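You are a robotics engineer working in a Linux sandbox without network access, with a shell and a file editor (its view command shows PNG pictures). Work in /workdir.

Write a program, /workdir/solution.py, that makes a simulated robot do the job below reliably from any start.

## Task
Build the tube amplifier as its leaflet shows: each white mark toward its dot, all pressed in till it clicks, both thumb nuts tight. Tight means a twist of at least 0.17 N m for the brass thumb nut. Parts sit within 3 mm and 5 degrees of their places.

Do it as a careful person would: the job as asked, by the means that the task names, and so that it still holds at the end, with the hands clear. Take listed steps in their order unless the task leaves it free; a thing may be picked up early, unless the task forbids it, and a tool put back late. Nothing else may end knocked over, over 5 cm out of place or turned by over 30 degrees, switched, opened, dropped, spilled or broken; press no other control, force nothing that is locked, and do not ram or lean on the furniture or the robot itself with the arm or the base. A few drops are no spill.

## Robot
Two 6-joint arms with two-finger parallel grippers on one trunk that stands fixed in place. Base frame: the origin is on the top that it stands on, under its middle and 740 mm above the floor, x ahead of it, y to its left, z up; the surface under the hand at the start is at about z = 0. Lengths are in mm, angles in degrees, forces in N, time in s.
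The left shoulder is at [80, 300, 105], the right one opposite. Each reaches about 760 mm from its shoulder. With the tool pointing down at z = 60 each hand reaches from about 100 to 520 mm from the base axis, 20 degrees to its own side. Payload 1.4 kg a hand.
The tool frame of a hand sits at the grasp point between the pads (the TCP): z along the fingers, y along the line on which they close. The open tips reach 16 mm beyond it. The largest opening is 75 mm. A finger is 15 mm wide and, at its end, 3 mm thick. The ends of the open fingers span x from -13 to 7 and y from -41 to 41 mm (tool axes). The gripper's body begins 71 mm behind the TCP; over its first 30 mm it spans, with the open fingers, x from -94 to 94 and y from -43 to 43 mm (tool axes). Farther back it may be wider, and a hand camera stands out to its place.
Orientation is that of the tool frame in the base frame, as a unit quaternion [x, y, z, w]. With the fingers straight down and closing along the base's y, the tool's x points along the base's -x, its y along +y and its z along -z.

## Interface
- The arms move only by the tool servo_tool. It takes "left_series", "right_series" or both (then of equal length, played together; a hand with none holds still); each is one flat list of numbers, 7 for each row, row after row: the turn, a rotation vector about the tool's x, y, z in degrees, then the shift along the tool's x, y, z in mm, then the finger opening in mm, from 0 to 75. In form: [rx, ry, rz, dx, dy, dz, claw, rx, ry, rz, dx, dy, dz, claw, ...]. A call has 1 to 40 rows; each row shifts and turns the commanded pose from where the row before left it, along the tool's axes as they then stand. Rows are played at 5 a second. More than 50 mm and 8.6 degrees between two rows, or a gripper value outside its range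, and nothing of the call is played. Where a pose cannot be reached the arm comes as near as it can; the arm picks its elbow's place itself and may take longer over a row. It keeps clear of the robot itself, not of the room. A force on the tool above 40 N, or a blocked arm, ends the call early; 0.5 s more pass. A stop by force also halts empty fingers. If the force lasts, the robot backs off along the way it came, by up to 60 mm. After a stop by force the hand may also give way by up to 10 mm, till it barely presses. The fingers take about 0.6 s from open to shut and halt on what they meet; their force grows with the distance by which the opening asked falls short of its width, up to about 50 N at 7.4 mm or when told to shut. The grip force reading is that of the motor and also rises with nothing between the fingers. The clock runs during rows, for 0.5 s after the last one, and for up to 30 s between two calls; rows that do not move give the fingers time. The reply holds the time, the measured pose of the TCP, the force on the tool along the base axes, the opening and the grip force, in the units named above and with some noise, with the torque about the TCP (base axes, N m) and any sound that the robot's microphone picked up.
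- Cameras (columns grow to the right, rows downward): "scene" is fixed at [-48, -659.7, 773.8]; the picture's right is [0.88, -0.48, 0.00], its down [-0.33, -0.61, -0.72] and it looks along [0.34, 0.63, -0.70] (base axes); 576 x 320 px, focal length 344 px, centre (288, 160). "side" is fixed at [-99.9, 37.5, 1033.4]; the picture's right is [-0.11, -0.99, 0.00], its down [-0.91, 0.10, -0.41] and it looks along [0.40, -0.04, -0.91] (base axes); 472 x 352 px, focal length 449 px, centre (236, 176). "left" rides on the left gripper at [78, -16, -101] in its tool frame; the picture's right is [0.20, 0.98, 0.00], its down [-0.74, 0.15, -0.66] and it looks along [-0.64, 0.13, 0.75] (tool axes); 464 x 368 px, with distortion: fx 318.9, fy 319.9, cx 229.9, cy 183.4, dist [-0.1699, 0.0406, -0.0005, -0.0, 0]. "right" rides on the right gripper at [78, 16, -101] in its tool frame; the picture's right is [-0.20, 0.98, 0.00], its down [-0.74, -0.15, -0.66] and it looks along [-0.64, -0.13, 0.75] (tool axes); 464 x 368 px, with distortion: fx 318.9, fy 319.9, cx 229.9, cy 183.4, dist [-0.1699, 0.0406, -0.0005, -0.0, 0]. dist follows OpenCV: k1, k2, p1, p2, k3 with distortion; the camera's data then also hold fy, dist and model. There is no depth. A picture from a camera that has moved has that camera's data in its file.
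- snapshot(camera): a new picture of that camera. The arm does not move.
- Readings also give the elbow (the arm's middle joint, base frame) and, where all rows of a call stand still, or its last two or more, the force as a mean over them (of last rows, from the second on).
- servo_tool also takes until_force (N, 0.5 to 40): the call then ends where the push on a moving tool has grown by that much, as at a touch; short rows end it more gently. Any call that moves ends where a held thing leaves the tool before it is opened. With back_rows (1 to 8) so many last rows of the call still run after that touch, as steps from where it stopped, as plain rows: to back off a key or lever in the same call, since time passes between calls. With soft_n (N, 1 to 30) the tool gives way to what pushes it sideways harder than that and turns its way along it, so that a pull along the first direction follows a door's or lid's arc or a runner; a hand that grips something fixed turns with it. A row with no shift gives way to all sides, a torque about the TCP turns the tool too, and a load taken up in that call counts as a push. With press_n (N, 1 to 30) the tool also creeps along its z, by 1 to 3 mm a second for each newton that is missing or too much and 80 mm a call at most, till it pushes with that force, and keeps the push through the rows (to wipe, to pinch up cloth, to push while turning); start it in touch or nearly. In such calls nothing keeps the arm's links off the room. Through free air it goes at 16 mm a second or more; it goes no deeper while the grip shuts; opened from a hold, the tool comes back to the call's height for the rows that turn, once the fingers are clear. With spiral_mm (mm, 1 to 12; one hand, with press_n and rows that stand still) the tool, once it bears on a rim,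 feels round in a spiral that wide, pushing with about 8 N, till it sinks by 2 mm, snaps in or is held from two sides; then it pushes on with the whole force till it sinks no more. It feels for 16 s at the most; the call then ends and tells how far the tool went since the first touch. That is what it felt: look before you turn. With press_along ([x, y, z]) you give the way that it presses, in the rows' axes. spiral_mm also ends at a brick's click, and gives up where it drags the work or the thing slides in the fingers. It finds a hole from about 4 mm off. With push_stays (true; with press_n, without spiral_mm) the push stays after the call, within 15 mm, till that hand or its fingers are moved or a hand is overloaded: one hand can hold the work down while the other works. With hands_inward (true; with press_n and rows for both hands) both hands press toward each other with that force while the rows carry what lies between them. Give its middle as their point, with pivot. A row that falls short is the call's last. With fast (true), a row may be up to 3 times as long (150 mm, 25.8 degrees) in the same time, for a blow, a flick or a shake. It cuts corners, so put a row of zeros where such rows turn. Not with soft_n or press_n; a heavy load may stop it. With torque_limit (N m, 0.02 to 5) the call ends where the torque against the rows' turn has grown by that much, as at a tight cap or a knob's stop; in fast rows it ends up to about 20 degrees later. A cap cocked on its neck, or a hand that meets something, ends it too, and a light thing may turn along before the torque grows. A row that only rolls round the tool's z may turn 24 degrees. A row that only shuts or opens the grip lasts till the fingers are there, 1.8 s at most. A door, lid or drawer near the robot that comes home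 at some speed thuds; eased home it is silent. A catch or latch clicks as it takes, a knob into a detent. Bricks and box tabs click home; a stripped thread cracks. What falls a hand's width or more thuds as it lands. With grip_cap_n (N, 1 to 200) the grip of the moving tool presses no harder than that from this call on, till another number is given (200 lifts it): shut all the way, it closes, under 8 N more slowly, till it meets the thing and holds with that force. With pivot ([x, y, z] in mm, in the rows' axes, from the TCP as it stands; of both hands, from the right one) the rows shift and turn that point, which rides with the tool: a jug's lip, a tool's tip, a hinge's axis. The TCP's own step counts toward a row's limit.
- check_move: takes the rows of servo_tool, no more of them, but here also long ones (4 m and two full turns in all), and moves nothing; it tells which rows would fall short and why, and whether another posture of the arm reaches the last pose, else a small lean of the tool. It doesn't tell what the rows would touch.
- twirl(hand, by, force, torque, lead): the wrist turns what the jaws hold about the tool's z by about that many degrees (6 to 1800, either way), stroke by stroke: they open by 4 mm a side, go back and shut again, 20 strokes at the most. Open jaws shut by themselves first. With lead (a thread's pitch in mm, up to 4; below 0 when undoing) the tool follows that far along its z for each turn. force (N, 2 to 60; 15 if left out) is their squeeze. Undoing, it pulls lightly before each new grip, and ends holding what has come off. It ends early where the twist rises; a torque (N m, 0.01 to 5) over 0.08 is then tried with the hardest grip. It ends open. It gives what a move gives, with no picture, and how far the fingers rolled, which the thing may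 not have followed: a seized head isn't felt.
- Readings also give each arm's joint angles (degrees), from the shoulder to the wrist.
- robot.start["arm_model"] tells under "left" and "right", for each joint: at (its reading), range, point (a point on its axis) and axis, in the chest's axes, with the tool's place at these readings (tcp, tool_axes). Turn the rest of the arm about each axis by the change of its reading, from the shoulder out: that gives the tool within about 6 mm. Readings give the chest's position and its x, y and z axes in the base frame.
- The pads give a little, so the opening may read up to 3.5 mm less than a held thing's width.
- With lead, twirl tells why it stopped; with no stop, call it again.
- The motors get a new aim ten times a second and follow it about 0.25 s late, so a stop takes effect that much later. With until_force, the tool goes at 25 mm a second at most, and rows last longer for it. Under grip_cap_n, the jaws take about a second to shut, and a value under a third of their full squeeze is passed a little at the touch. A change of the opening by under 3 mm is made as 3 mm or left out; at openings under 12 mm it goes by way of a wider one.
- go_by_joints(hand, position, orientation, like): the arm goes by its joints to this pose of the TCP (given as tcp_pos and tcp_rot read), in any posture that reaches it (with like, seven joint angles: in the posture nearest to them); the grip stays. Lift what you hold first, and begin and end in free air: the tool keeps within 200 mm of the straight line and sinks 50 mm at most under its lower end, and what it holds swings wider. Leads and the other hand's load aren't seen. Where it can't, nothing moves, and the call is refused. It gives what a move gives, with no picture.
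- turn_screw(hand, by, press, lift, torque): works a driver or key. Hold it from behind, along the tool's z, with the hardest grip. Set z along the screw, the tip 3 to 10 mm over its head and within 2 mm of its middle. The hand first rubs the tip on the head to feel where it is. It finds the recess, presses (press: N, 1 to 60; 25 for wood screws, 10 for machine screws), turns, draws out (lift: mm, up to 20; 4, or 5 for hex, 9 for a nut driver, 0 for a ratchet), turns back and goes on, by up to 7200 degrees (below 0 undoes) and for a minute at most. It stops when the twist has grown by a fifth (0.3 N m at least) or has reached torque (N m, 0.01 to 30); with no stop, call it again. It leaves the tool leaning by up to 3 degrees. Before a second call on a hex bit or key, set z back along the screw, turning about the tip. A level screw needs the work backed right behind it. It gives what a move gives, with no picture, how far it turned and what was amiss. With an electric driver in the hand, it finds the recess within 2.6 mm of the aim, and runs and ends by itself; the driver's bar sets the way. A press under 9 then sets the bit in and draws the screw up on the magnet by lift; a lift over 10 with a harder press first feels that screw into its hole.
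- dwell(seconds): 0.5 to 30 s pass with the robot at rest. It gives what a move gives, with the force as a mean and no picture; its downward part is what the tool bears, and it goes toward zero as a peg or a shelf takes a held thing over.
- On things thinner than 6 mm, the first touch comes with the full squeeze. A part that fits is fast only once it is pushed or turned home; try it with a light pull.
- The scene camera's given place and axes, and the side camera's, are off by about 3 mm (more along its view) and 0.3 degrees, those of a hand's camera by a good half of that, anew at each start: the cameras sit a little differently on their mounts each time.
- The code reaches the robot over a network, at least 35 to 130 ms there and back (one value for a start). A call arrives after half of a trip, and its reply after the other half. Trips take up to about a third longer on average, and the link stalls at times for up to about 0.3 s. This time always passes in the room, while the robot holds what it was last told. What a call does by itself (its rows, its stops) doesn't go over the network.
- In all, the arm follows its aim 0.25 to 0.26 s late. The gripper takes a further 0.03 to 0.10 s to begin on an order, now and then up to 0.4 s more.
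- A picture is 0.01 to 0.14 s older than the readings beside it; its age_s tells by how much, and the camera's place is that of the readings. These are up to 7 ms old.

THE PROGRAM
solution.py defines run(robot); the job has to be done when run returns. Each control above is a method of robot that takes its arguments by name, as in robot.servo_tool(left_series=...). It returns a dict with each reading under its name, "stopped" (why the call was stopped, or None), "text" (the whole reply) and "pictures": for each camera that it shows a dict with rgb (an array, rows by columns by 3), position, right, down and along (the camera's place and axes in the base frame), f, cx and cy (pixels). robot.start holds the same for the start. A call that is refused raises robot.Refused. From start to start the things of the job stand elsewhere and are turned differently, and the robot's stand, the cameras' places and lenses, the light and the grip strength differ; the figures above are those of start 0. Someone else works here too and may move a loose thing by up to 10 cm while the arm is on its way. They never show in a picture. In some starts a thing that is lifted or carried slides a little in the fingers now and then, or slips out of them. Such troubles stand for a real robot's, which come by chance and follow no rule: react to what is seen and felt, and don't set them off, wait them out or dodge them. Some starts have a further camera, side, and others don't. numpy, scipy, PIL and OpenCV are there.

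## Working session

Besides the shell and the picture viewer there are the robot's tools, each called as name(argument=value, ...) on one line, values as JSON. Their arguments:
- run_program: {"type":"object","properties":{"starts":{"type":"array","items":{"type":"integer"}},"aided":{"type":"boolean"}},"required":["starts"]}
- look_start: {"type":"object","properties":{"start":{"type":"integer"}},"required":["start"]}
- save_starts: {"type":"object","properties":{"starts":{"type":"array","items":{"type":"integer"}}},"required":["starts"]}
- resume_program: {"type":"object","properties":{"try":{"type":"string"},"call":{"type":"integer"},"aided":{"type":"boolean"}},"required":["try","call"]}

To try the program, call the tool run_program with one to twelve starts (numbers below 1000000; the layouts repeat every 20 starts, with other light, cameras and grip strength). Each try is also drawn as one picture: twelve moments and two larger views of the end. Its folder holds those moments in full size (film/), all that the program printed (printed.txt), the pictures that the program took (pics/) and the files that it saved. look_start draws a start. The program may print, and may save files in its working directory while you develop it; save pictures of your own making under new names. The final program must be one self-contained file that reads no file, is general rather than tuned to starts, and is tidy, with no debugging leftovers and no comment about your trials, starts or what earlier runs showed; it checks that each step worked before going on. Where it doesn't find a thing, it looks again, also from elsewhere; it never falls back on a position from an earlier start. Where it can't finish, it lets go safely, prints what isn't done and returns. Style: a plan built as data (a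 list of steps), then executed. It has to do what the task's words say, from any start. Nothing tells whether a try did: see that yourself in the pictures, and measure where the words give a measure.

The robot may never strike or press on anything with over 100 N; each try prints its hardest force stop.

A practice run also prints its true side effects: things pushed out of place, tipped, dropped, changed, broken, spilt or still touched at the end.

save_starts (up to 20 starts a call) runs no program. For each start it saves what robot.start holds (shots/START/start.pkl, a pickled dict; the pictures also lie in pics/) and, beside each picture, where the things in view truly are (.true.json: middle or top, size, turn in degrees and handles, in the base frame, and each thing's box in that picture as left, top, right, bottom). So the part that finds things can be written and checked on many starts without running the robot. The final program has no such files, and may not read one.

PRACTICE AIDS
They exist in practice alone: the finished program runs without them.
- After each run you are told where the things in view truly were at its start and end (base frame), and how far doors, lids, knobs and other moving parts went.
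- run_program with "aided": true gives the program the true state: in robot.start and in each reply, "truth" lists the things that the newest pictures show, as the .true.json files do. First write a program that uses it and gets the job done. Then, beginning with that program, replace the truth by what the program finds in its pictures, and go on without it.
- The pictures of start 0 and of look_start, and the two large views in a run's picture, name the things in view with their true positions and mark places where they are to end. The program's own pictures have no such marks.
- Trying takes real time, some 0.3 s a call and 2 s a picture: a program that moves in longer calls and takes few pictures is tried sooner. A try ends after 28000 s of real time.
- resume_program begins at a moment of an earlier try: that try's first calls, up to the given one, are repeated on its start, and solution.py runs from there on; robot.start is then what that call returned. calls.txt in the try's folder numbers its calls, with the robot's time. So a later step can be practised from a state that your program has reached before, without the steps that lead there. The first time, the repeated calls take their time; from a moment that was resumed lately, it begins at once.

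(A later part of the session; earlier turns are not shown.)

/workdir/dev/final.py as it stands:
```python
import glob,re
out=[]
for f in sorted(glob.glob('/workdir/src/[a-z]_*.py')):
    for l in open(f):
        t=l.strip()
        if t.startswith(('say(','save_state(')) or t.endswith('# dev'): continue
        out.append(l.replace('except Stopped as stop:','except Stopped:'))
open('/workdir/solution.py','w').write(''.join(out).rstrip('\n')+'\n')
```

```bash
cd /workdir; ls; ls dev | head -100; wc -l src/*; cat build.sh
```

```text
__pycache__
a.png
build.sh
dev
mont.py
p
pics
runs
shots
solution.py
src
start0
up.py
v
__pycache__
ba1.pkl
ba1.py
ba2.py
ba3.pkl
ba3.py
ba4.py
ba5.py
cam.py
dv.py
edge0.py
ex.py
fall.py
feas.py
feas2.py
final.py
final_0110.py
g1.py
hooks.py
k1.py
k2.py
kin.py
lib.py
m1.py
m2.py
m3.py
m4.py
m5.py
n1.py
plan1.py
resume.txt
slots.py
src_before_lying
src_before_robust
src_before_standup
src_ctx_0030
src_ctx_0310
src_ctx_1912
src_ctx_2240
src_v1
st.py
sub.py
t1.py
t2.py
t3.py
t4.py
t_fall.py
t_find.py
t_neck.py
t_nut.py
t_stock.py
t_up.py
t_up2.py
x0.py
x1.py
x2.py
x3.py
x4.py
x5.py
x6.py
x_drop.py
x_drop_tail.py
x_lie.py
x_nut.py
x_stand.py
y1.py
y2.py
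y3.py
y4.py
y5.py
y6.py
y7.py
   125 src/a_base.py
   255 src/b_arm.py
   248 src/c_view.py
   110 src/d_chassis.py
   273 src/e_parts.py
   240 src/e_search.py
   115 src/f_space.py
   292 src/g_bench.py
   602 src/h_hands.py
   215 src/i_guard.py
   189 src/j_nuts.py
    66 src/z_run.py
  2730 total
#!/bin/bash
# build.sh [files after src/[a-y]*.py]; "final" = no hooks
cd /workdir
if [ "$1" = final ]; then python3 dev/final.py; else cat src/[a-y]_*.py "${@:-src/z_run.py}" dev/hooks.py > solution.py; fi
cat src/[a-y]_*.py > dev/lib.py; python3 -m py_compile solution.py
```

```bash
cd /workdir; cat src/a_base.py src/e_parts.py src/e_search.py
```

```text
"""Builds the tube amplifier of the leaflet with two soft arms and their hand cameras.

The arms' readings are off by degrees, so each arm is first calibrated on the chassis, whose
shape is known. Every part is found by its outline, and steered into its place by a picture
that shows the part and the chassis together. Lengths are in mm, angles in degrees.
"""
import functools
import itertools
from dataclasses import dataclass, replace
from typing import Callable

import cv2
import numpy as np
from scipy.sparse.csgraph import dijkstra
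from scipy.spatial.transform import Rotation

UP = np.array([0.0, 0.0, 1.0])
HANDS = ("left", "right")


class Trouble(Exception):
    """A step did not go as it should."""


class Stopped(Trouble):
    """A move ended early."""


# ---------------------------------------------------------------- geometry

def turn(vector):
    """The rotation matrix of a rotation vector."""
    return cv2.Rodrigues(np.radians(np.asarray(vector, float)))[0]


def angles(rotation):
    """The rotation vector of a rotation matrix."""
    skew = (rotation - rotation.T)[[2, 0, 1], [1, 2, 0]] / 2
    sine, cosine = np.linalg.norm(skew), (np.trace(rotation) - 1) / 2
    if cosine < -0.9:
        return Rotation.from_matrix(rotation).as_rotvec(degrees=True)
    return np.degrees(skew * (np.arctan2(sine, cosine) / sine if sine > 1e-9 else 1.0))


def frame(place=(0, 0, 0), rotation=np.eye(3)):
    pose = np.eye(4)
    pose[:3, :3], pose[:3, 3] = rotation, place
    return pose


def upright(place, yaw=0.0):
    return frame(place, turn(UP * yaw))


def tool_pose(place, yaw, lean):
    """Fingers down, closing level, and leaning away from the camera's side by lean."""
    return frame(place, turn(UP * yaw) @ turn([0, -lean, 0]) @ np.diag([-1.0, 1.0, -1.0]))


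def inverse(pose):
    return frame(-pose[:3, 3] @ pose[:3, :3], pose[:3, :3].T)


def carry(pose, points):
    return np.asarray(points, float) @ pose[:3, :3].T + pose[:3, 3]


def shifted(pose, shift):
    return frame(pose[:3, 3] + shift, pose[:3, :3])


def nudged(pose, step):
    """The pose shifted by step[:3] and turned about its own origin by step[3:]."""
    return frame(pose[:3, 3] + step[:3], turn(step[3:]) @ pose[:3, :3])


def gap(start, end):
    """The step that nudges start into end."""
    return np.r_[end[:3, 3] - start[:3, 3], angles(end[:3, :3] @ start[:3, :3].T)]


def between(start, end, shift, swing):
    """Poses from start (left out) to end, at most shift and swing apart."""
    step = gap(start, end)
    count = int(max(np.linalg.norm(step[:3]) / shift, np.linalg.norm(step[3:]) / swing)) + 1
    return [nudged(start, step * (i + 1) / count) for i in range(count)]


def unit(vector):
    return vector / np.linalg.norm(vector)


def wrap(angle):
    return (angle + 180.0) % 360.0 - 180.0


def bearing(vector):
    return float(np.degrees(np.arctan2(vector[1], vector[0])))


def yaw_of(pose):
    """The heading of an upright thing or of a hand whose fingers close level."""
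    return wrap(bearing(pose[:3, 1]) - 90.0)


def lean_of(pose):
    return float(np.degrees(np.arctan2(-pose[2, 0], -pose[2, 2])))


def tilt_of(pose):
    return float(np.degrees(np.arccos(np.clip(pose[2, 2], -1, 1))))


def minimise(misses, values, rounds=4, outlier=3.0):
    """Gauss-Newton on misses that are scaled to their deviations; large ones count less."""
    values = np.array(values, float)
    for done in range(rounds):
        miss = misses(values)
        slopes = np.array([misses(values + step) - miss for step in np.eye(len(values)) * 0.01]).T
        slopes *= 100.0
        weights = outlier / np.maximum(np.abs(miss), outlier) if done else np.ones(len(miss))
        values -= np.linalg.lstsq(slopes * np.sqrt(weights)[:, None], miss * np.sqrt(weights))[0]
    return values


# ---------------------------------------------------------------- the parts

@dataclass(frozen=True, eq=False)
class Kind:
    """A part's shape, from the middle of its body's bottom, turned as it sits on the chassis."""
    name: str
    radius: float
    height: float
    width: float                    # the grip's opening when it is held
    grip: float                     # the height at which it is held
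    stands: float = MAT_Z           # the height at which it is laid out
    spigot: float = 0.0             # how far it goes on below its body
    sunk: float = 0.0               # up to what height it is hidden unless it is held
    square: bool = False
    length: float = 0.0             # of a flat bar, how far it runs along y to either side
    holes: tuple = ()               # y, radius
    walls: tuple = ()               # radius, low, high
    rims: tuple = ()                # radius, height: edges that show on the near side
    rings: tuple = ()               # radius, height: edges that show all round
    stripe: tuple = ()              # the white mark on its wall: x, low, high
    pointer: tuple = ()             # the white mark on its top: from x, to x, half width
    paints: tuple = ()              # colour, radius, height
    hue: str = "grey"               # the colour of its middle, from any side
    pins: tuple = ()                # the radius of their circle, low, high
    vent: float = 0.0               # the radius of a hole in its top
    solids: tuple = ()              # of a squat part, the cylinders that it is made of
    falls: tuple = (90,)            # the tilts at which it comes to lie
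    any_way: bool = False           # whether it may be seen from below, too

    @property
    def marked(self):
        return bool(self.stripe or self.pointer)

    def lifted(self):
        """The same kind with nothing of it hidden."""
        return replace(self, sunk=0.0)

    def plain(self):
        """The same kind in any colour, as glare or shade may make it."""
        return replace(self, paints=())

    def fallen(self):
        """The same kind lying about, with its mark anywhere."""
        return replace(self.lifted, stripe=(), pointer=(), any_way=True,
                       paints=tuple(paint for paint in self.paints if paint[2] < self.height - 3))

    @property
    def racked(self):
        return bool(self.spigot or self.sunk)

    @property
    def girth(self):
        """How high its axis is when it lies on its side."""
        return self.width / 2 if self.square else self.radius

    @property
    def depth(self):
        """How deep it stands in its rack."""
        return RACK_Z - self.stands + self.spigot if self.racked else 0.0

    @property
    def levels(self):
        """The heights at which it may come to stand."""
        grounds = (0.0, MAT_Z, RACK_Z, DECK_Z, DECK_Z + SOCKET_Z)
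        return sorted({self.stands, *(ground + self.spigot for ground in grounds)})

    def resting(self, tilt):
        """How high its middle is when it lies at a tilt."""
        sine, cosine = np.sin(np.radians(tilt)), np.cos(np.radians(tilt))
        return max(radius * sine + (self.height / 2 - end) * cosine
                   for radius, *ends in self.solids or [(self.girth, 3, self.height - 3)]
                   for end in ends)

    def solid_edges(self, eye, spacing):
        """What the eye sees of its cylinders and their bore."""
        shapes = [flanks(eye, np.zeros(2), *solid, spacing) for solid in self.solids]
        shapes += [arc(UP * end, radius, spacing=spacing) for radius, *ends in self.solids
                   for end in ends if radius == self.radius or end in (0, self.height)]
        shapes += [arc(UP * z, radius, spacing=spacing) for radius, z in self.rings if radius < 5]
        shape = np.vstack(shapes)
        cores = [(0, 0, radius - 0.3, low + 0.1, high - 0.1) for radius, low, high in self.solids]
        return shape[~hidden(eye, shape[:, :3], cores)]

    def body(self, eye, spacing=3.0):
        if self.solids and self.any_way:
            return self.solid_edges(eye, 0.7 * spacing)
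        axis = np.zeros(2)
        shapes = [flanks(eye, axis, *wall, 1.3 * spacing) for wall in self.walls]
        shapes += [near_rim(eye, UP * z, radius, 180 if z < 1 and eye[2] < -radius else 75, spacing)
                   for radius, z in self.rims]
        shapes += [arc(UP * z, radius, spacing=spacing) if eye[2] > z or not self.any_way
                   else near_rim(eye, UP * z, radius, 75, spacing)
                   for radius, z in self.rings if eye[2] > z or radius > 0.6 * self.radius]
        if self.square:
            shapes.append(box_edges(eye, self.width / 2 + 0.2, self.height, 1.3 * spacing))
        if self.length:
            corners = [(x * self.radius, y * self.length, self.height)
                       for x, y in ((1, 1), (-1, 1), (-1, -1), (1, -1), (1, 1))]
            shapes += [stroke(start, end, spacing * (2.5 if start[0] == end[0] else 1))
                       for start, end in zip(corners, corners[1:])]
            shapes += [arc((0, y, self.height), radius, spacing=spacing * radius / 6)
                       for y, radius in self.holes]
        shape = np.vstack(shapes)
        return shape[shape[:, 2] >= self.sunk]

    def pin_edges(self, eye):
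        """What the eye can see of its pins."""
        radius, low, high = self.pins
        feet = near_rim(eye, np.zeros(3), radius, 90, radius / 2.5)[:, :3]
        shape = np.vstack([stroke(foot + UP * low, foot + UP * high, 1.6) for foot in feet])
        return shape[~hidden(eye, shape[:, :3], [(0, 0, self.girth, high + 1, self.height)])]

    def outline(self, eye):
        shapes = [self.body(eye)]
        if self.stripe and eye[0] < 2 * self.stripe[0] - 0.4 * abs(eye[1]):
            x, low, high = self.stripe
            shapes += [stroke((x, y, low + 1.5), (x, y, high - 1.5)) for y in (-2.2, 2.2)]
            shapes += [stroke((x, -1, z), (x, 1, z), 1.0) for z in (low, high)]
        if self.pointer:
            (start, end, half), z = self.pointer, self.height + 0.3
            shapes += [stroke((start + 1, y, z), (end - 1, y, z), 2.0) for y in (-half, half)]
            shapes += [stroke((x, -0.5, z), (x, 0.5, z)) for x in (start, end)]
        return np.vstack(shapes)

    def hull(self):
        """Points on its surface."""
        rings = [arc(UP * z, self.radius, spacing=8)[:, :3]
                 for z in np.linspace(0, self.height, int(self.height / 12) + 2)]
        return np.vstack(rings + [-UP * self.spigot])


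def box_edges(eye, half, height, spacing, rounding=5.0):
    """The silhouette of a square box with rounded edges."""
    core = np.array([half, half, height / 2]) - rounding
    shapes = []
    for first, second, along in (np.roll(np.eye(3), shift, 0) for shift in range(3)):
        for one, other in itertools.product((first, -first), (second, -second)):
            middle = UP * height / 2 + (one + other) * core
            facing = (eye - middle) @ one - rounding, (eye - middle) @ other - rounding
            if facing[0] * facing[1] < 0:
                middle += rounding * unit(abs(facing[1]) * one + abs(facing[0]) * other)
                shapes.append(stroke(middle - along * core, middle + along * core, spacing))
    return np.vstack(shapes)


IN_RACK = dict(stands=RACK_Z, spigot=13.5, pins=(8.7, -10, -1.5), falls=(90, 50, 32))
TRANSFORMER = Kind("transformer", 29.0, 58.7, 45.8, 37.0, **IN_RACK, square=True,
                   stripe=(-23.3, 5.4, 54.8), pointer=(-19.5, -4.0, 2.1),
                   paints=(("green", 21, 35), ("green", 12, 57)), hue="green")
CAPACITOR = Kind("capacitor", 17.5, 62.6, 33.8, 39.0, **IN_RACK, walls=((17.35, 5, 56),),
                 rims=((16.4, 0.95),), rings=((13.2, 62.1),), stripe=(-18.25, 1.8, 60.7),
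                 pointer=(-17.9, -4.2, 2.1),
                 paints=(("blue", 17, 20), ("blue", 17, 45), ("grey", 8, 62)), hue="blue")
POWER_TUBE = Kind("power tube", 16.3, 80.0, 28.8, 52.0, **IN_RACK,
                  walls=((15.9, 3, 17), (14.9, 30, 62)),
                  rims=((15.9, 0.5), (12.25, 29.3), (12.25, 64.3), (11.1, 76.9)),
                  stripe=(-16.4, 1.1, 22.4), paints=(("red", 16, 8), ("red", 16, 17)))
RECTIFIER = Kind("rectifier tube", 16.3, 92.0, 28.8, 54.0, **IN_RACK,
                 walls=((15.9, 3, 17), (14.9, 30, 73)),
                 rims=((15.9, 0.5), (12.25, 29.3), (12.25, 76.3), (11.1, 88.9)),
                 stripe=(-16.4, 1.1, 22.4), paints=(("dark", 16, 8), ("dark", 16, 17)))
SMALL_TUBE = Kind("small tube", 10.5, 56.0, 19.3, 36.0, sunk=19.0, walls=((10.55, 9, 45),),
                  rims=((9.55, 6.8), (8.7, 11.5), (8.75, 45.6), (7.35, 53.8)),
                  rings=((7.35, 53.8),), paints=(("slate", 3, 34),), pins=(6.0, 0.5, 5.5))
SHIELD = Kind("shield", 13.9, 53.2, 26.9, 33.0, walls=((13.75, 4, 48),), rims=((14.05, 0.3),),
              rings=((12.07, 53.2), (6.73, 53.2)), paints=(("grey", 9.5, 53), ("dark", 2, 53)),
              vent=6.73)
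KNOB = Kind("knob", 15.0, 22.1, 25.1, 16.0, walls=((13.0, 8, 18),), rims=((15.0, 0),),
            rings=((11.9, 22.1),), pointer=(0.0, 13.6, 1.35), paints=(("black", 13, 10),),
            hue="black", solids=((15.0, 0, 2.5), (12.8, 2.5, 22.1)), falls=(97, 180))
NUT = Kind("thumb nut", 12.7, 15.2, 24.0, 13.5, rims=((12.65, 6.1),),
           rings=((12.0, 15.2), (3.0, 15.2)), paints=(("brass", 8, 15.2), ("brass", 9, 11)),
           hue="brass", solids=((7.5, 0, 6.1), (12.7, 6.1, 15.2)), falls=(90, 51, 180))
BAR = Kind("guard bar", 20.0, 5.0, 39.8, 2.5, stands=21.0, length=142.25,
           holes=((0, 8.8), (32.5, 8.8), (-32.5, 8.8), (65, 8.8), (-65, 8.8),
                  (125, 3.8), (-125, 3.8)))
# How many the kit has of each, the most distinct first.
KIT = {BAR: 1, TRANSFORMER: 2, CAPACITOR: 2, POWER_TUBE: 2, RECTIFIER: 1, NUT: 2, KNOB: 2,
       SHIELD: 3, SMALL_TUBE: 3}
KINDS = tuple(KIT)


@dataclass(eq=False)
class Part:
    kind: Kind
    pose: np.ndarray
    merit: float = 0.0
    turned: bool = False            # whether its mark has been seen
    fitted: bool = False

    @property
    def place(self):
        return self.pose[:3, 3]

    @property
    def middle(self):
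        return carry(self.pose, UP * self.kind.height / 2)

    @property
    def lying(self):
        return tilt_of(self.pose) > 20

    @property
    def heading(self):
        """Where its top has fallen to when it is lying."""
        return yaw_of(self.pose)

    @property
    def overturned(self):
        return tilt_of(self.pose) > 150

    @property
    def tumbled(self):
        """Whether it is squat and lies, so that the fingers can pinch it any way round."""
        return self.lying and bool(self.kind.solids)

    @property
    def model(self):
        """The kind whose outline it shows."""
        return self.kind.fallen if self.lying else self.kind

    @property
    def reversed(self):
        """The same lying part, end for end."""
        pose = toppled(self.kind, self.middle, self.heading + 180, 180 - tilt_of(self.pose))
        return Part(self.kind, pose)

    def spun(self, angle):
        """Its pose when it is turned about the upright through its middle."""
        return upright(self.middle, angle) @ frame(-self.middle) @ self.pose

    @property
    def top(self):
        return self.middle[2] + (self.kind.resting(180 - tilt_of(self.pose)) if self.lying
                                 else self.kind.height / 2)

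    @property
    def overhang(self):
        """How far it rises above the fingers that hold it."""
        return self.top - carry(self.pose, UP * self.kind.grip)[2]

    @property
    def pillar(self):
        return (*self.middle[:2], self.kind.radius, 2 * self.middle[2] - self.top, self.top)

    @property
    def block(self):
        kind = self.kind
        if not self.lying:
            return block(self.pose, self.top, kind.radius, (0, kind.length))
        half = (kind.height + kind.spigot) / 2
        middle = upright(carry(self.pose, UP * (kind.height - half)), self.heading)
        return block(middle, self.top, 5.0, (half - 5, kind.girth - 5))

    def fills(self, opening):
        """Whether a grip with this opening may be holding it."""
        if self.tumbled:
            return self.kind.height - 4 < opening < 2.4 * self.kind.radius
        return abs(opening - self.kind.width) <= 3

    def resembles(self, other):
        return np.hypot(np.linalg.norm(self.middle - other.middle) / 9,
                        np.linalg.norm(self.pose[:3, 2] - other.pose[:3, 2]) / 0.4) < 1


def toppled(kind, middle, heading, tilt=90.0):
    """The pose of a part whose top has fallen toward a heading."""
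    return frame(middle, turn(UP * heading) @ turn([0, tilt, 0])) @ frame(-UP * kind.height / 2)


# ---------------------------------------------------------------- finding parts in a picture

# Colours as ranges of hue, saturation and value.
PAINTS = {"green": ((70, 175), (0.17, 1), (0, 1)), "blue": ((200, 255), (0.33, 1), (0, 1)),
          "red": ((-18, 18), (0.6, 1), (0, 1)), "brass": ((28, 60), (0.55, 1), (0, 1)),
          "black": ((-60, 300), (0, 1), (0, 0.18)), "dark": ((-60, 300), (0, 1), (0, 0.28)),
          "grey": ((-60, 300), (0, 0.36), (0, 1)), "slate": ((-60, 300), (0, 0.4), (0, 0.4))}


def paint_map(view, paint):
    hsv = cv2.cvtColor(view.image / 255, cv2.COLOR_RGB2HSV)
    hsv[..., 0] = (hsv[..., 0] + 60) % 360 - 60
    low, high = np.array(PAINTS[paint]).T
    return ((hsv >= low) & (hsv <= high)).all(2)


def edge_maps(view):
    """For eight directions, how clearly an edge runs that way near each pixel."""
    dx, dy = (cv2.Sobel(view.image, -1, *order) / 8 for order in ((1, 0), (0, 1)))
    level, maps = 1.5 + 0.03 * view.image.mean(2), []
    for angle in np.radians(np.arange(8) * 22.5):
        across = np.linalg.norm(dy * np.cos(angle) - dx * np.sin(angle), axis=2)
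        along = np.linalg.norm(dx * np.cos(angle) + dy * np.sin(angle), axis=2)
        clear = np.clip((across - 1.2 * along) / level - 0.3, 0, 1)
        maps.append(cv2.dilate(clear.astype(np.float32), np.ones((3, 3), np.uint8)))
    return np.stack(maps, -1)


def facing(view, places, points):
    """Points, given for an eye toward -x, turned toward the camera at each of the places."""
    away = (places - view.eye)[:, :2] @ [1, 1j]
    flat = (away / np.abs(away))[:, None] * (points[:, :2] @ [1, 1j])
    return places[:, None] + np.stack([flat.real, flat.imag, 0 * flat.real + points[:, 2]], -1)


def painted(view, kind, places):
    """At which of the places the kind's colours show."""
    fits = np.ones(len(places), bool)
    for paint, radius, height in kind.paints if len(places) else ():
        front = arc(UP * height, radius, 180, 60, radius / 3)[:, :3]
        pixels = view.pixels(facing(view, places, front))
        seen = view.shows(pixels)
        fits &= (lookup(view.kept(paint_map, paint), pixels) & seen).sum(1) > 0.45 * seen.sum(1)
    return fits


def matches(view, points, onward, pillars=()):
    """How well each row of outline points, which runs toward onward, lies on edges."""
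    pixels = view.pixels(points)
    ways = np.rint(np.angle((view.pixels(onward) - pixels) @ [1, 1j]) * 8 / np.pi).astype(int) % 8
    seen = view.shows(pixels) & ~hidden(view.eye, points, pillars)
    match = np.take_along_axis(lookup(view.kept(edge_maps), pixels), ways[..., None], -1)[..., 0]
    return (match * seen).sum(1) / (seen.sum(1) + 0.3 * (~seen).sum(1))


def likely_poses(view, kind, centre, reach, pillars, count):
    """The upright poses on a centre's level at which the kind's body best matches the picture."""
    places = centre + grid((-reach, reach), (-reach, reach), (0, 0), spacing=2.5)
    places = places[view.shows(view.pixels(places + UP * kind.height / 2))]
    places = places[~hidden(view.eye, places + UP * 0.7 * kind.height, pillars)]
    places = places[painted(view, kind, places)]
    if not len(places):
        return []

    def rate(shape, spin=np.eye(3)):
        points, onward = (facing(view, places, (shape[:, :3] + step * shape[:, 3:]) @ spin.T)
                          for step in (0, 0.5))
        return matches(view, points, onward, pillars)

    if kind.holes:
        places = places[np.argsort(-rate(arc(UP * kind.height, kind.holes[0][1])))[:40]]
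    found = []
    for yaw in range(180) if kind.length else range(0, 90, 9) if kind.square else [0]:
        spin = turn(UP * yaw)
        scores = rate(kind.body(spin.T @ [-180, 0, 200], 5.0), spin)
        found += [(scores[i], places[i], bearing(places[i] - view.eye) + yaw)
                  for i in np.argsort(-scores)[:300] if scores[i] > 0.4]
    poses = []
    for _, place, yaw in sorted(found, key=lambda entry: -entry[0]):
        if len(poses) < count and all(np.linalg.norm(place - pose[:3, 3]) > 7 for pose in poses):
            poses.append(upright(place, yaw))
    return poses


def turn_to_mark(view, kind, pose, pillars=()):
    """The pose turned so that the white mark lies where the picture shows one; or None."""
    lines = []
    if kind.stripe:
        x, low, high = kind.stripe
        lines.append(np.linspace((x, 0, low + 3), (x, 0, high - 3), 8))
    if kind.pointer:
        start, end, _ = kind.pointer
        lines.append(np.linspace((start + 3, 0, kind.height), (end - 2, 0, kind.height), 5))
    best, found = 0.25, None
    for yaw in range(0, 360, 90 if kind.square else 3):
        turned = pose @ upright((0, 0, 0), yaw)
        front = carry(inverse(turned), view.eye)
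        contrasts = []
        for line in lines:
            if line[0, 2] < kind.height and front[0] > 2 * line[0, 0] - 0.3 * abs(front[1]):
                continue
            points = carry(turned, [line + (0, aside, 0) for aside in (0, -4.5, 4.5)])
            pixels = view.pixels(points)
            white = view.colours(pixels).min(2) + 12
            seen = (view.shows(pixels) & ~hidden(view.eye, points, pillars)).all(0)
            if seen.sum() >= 3:
                contrasts.append(np.percentile((1 - white[1:].max(0) / white[0])[seen], 30))
        if contrasts and max(contrasts) > best:
            best, found = max(contrasts), turned
    return found


def fit_part(view, kind, pose, spread, pillars=()):
    """The part near this pose, as the picture has it: first its body, then its mark."""
    fit = fit_outline(view, pose, kind.body, spread, (5, 4, 3, 2), pillars)
    turned = turn_to_mark(view, kind, fit.pose, pillars) if kind.marked else None
    if turned is not None:
        prior = pose @ upright((0, 0, 0), yaw_of(inverse(pose) @ turned))
        fit = fit_outline(view, turned, kind.outline, spread, (3, 2), pillars, prior=prior)
    whole = len(kind.body(carry(inverse(fit.pose), view.eye)))
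    merit = fit.support * min(1.0, fit.count / (0.6 * whole))
    merit -= 0.1 * (kind.marked and turned is None)
    return Part(kind, fit.pose, merit, turned is not None)


def search(view, kind, centre, reach, pillars=(), count=6):
    """The parts of a kind that show near a centre, the surest first."""
    parts = [fit_part(view, kind, pose, [4, 4, 1.5, 0.3, 0.3, 6], pillars)
             for pose in likely_poses(view, kind, centre, reach, pillars, count)]
    return apart(part for part in parts
                 if part.merit > 0.55 and painted(view, kind, part.place[None])[0])


def likely_falls(view, kind, tilt, floor, pillars, count):
    """The poses at a tilt, over points of a floor, at which a part best matches the picture."""
    hued = cv2.blur(view.kept(paint_map, kind.hue).astype(np.float32), (7, 7)) > 0.6
    places, found = floor + UP * kind.resting(tilt), []
    pixels = view.pixels(places)
    places = places[view.shows(pixels) & lookup(hued, pixels)
                    & (np.linalg.norm(places - view.eye, axis=1) < 360)]
    places = places[~hidden(view.eye, places, pillars)]
    for heading in range(0, 360, 6) if len(places) else ():
        pose = toppled(kind, (0, 0, 0), heading, tilt)
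        shape = kind.body(carry(inverse(pose), (-140, 0, 200)), 5.0)
        ends = [carry(pose, shape[:, :3] + step * shape[:, 3:]) for step in (0, 0.5)]
        rough = matches(view, *(facing(view, places, points[::4]) for points in ends))
        best = places[np.argsort(-rough)[:60]]
        scores = matches(view, *(facing(view, best, points) for points in ends), pillars)
        found += [(scores[i], toppled(kind, best[i], bearing(best[i] - view.eye) + heading, tilt))
                  for i in np.argsort(-scores)[:8] if scores[i] > 0.35]
    return distinct([Part(kind, pose, score) for score, pose in found], count)


def distinct(parts, count):
    """The surest few of the parts whose poses differ."""
    kept = []
    for part in sorted(parts, key=lambda part: -part.merit):
        if len(kept) < count and not any(map(part.resembles, kept)):
            kept.append(part)
    return kept


def end_signs(view, kind, pose, pillars):
    """How much a fallen part's pins, or the hole in its top, speak for its lying this way round."""
    eye = carry(inverse(pose), view.eye)
    pins = kind.pin_edges(eye) if kind.pins else []
    if len(pins) > 8:
        ends = (carry(pose, pins[None, :, :3] + step * pins[:, 3:]) for step in (0, 0.5))
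        return (matches(view, *ends, pillars)[0] - 0.45) * len(pins) / 120
    for end, sign in ((UP * kind.height, 1), (np.zeros(3), -1)):
        if kind.vent and sign * unit(eye - end)[2] > 0.25:
            rings = (arc(end, share * kind.vent, spacing=share * 2)[:, :3] for share in (0.65, 1.4))
            hole, lid = (view.colours(view.pixels(carry(pose, ring))).mean(1) + 1 for ring in rings)
            return sign * np.clip(np.percentile(1 - hole / lid, 20) - 0.17, -0.15, 0.15)
    return 0.0


def fit_fallen(view, kind, pose, pillars=(), doubt=1.0):
    """The fallen part near this pose, as the picture has it."""
    middle = frame(UP * kind.height / 2)
    rise = np.r_[middle[:3, 3], 0, 0, 0]
    fit = fit_outline(view, pose @ middle, lambda eye: kind.fallen.body(carry(middle, eye)) - rise,
                      doubt * np.array([5, 5, 4, 6, 6, 6]), (7, 5, 4, 3, 2), pillars)
    pose = fit.pose @ inverse(middle)
    eye = carry(inverse(pose), view.eye)
    merit = fit.support * min(1.0, fit.count / (0.6 * len(kind.fallen.body(eye))))
    merit += end_signs(view, kind, pose, pillars)
    for paint, radius, height in kind.fallen.paints:
        pixels = view.pixels(carry(pose, near_rim(eye, UP * height, radius, 60, radius / 3)[:, :3]))
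        seen = view.shows(pixels)
        if (lookup(view.kept(paint_map, paint), pixels) & seen).sum() < 0.3 * seen.sum():
            merit -= 0.3
    return Part(kind, toppled(kind, fit.pose[:3, 3], bearing(pose[:3, 2]), tilt_of(pose)), merit)


def confirm_fallen(views, part, pillars):
    """A fallen part as all the views that could show it have it; its merit is their sum."""
    kind = part.kind
    views = [view for view in views if np.linalg.norm(view.eye - part.middle) < 400
             and share_in_view(view, part, pillars) > 0.6]
    views = sorted(views, key=lambda view: np.linalg.norm(view.eye - part.middle))[:7]
    for doubt in (1.0, 0.7, 0.4):
        seen = [fit_fallen(view, kind, part.pose, pillars, doubt) for view in views]
        good = [other for other in seen if other.merit > 0.45]
        if not good:
            return replace(part, merit=0.0)
        axis = unit(np.mean([other.pose[:3, 2] for other in good], 0))
        pose = toppled(kind, np.mean([other.middle for other in good], 0), bearing(axis),
                       np.degrees(np.arccos(axis[2])))
        part = Part(kind, pose, sum(max(-0.15, other.merit - 0.45) for other in seen))
    return part


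def search_fallen(views, kind, floor, pillars):
    """The parts of a kind that these views show lying on a floor, the surest first."""
    guesses = [fit_fallen(view, kind, guess.pose, pillars)
               for view, (tilt, count) in itertools.product(views, zip(kind.falls, (6, 3, 2)))
               for guess in likely_falls(view, kind.fallen, tilt, floor, pillars, count)]
    parts = [confirm_fallen(views, part, pillars)
             for part in distinct([guess for guess in guesses if guess.merit > 0.45], 10)]
    parts += [confirm_fallen(views, part.reversed, pillars) for part in distinct(parts, 4)]
    return distinct([part for part in parts if part.lying], 8)


def share_in_view(view, part, pillars):
    """How much of a part's outline the view can show."""
    points = carry(part.pose, part.model.body(carry(inverse(part.pose), view.eye))[:, :3])
    return (view.shows(view.pixels(points)) & ~hidden(view.eye, points, pillars)).mean()


def apart(parts):
    """The surest of some parts of a kind, so that no two are in one place."""
    kept = []
    for part in sorted(parts, key=lambda part: -part.merit):
        if all(np.linalg.norm((part.middle - other.middle)[:2]) > 1.4 * part.kind.radius
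               for other in kept):
            kept.append(part)
    return kept
```

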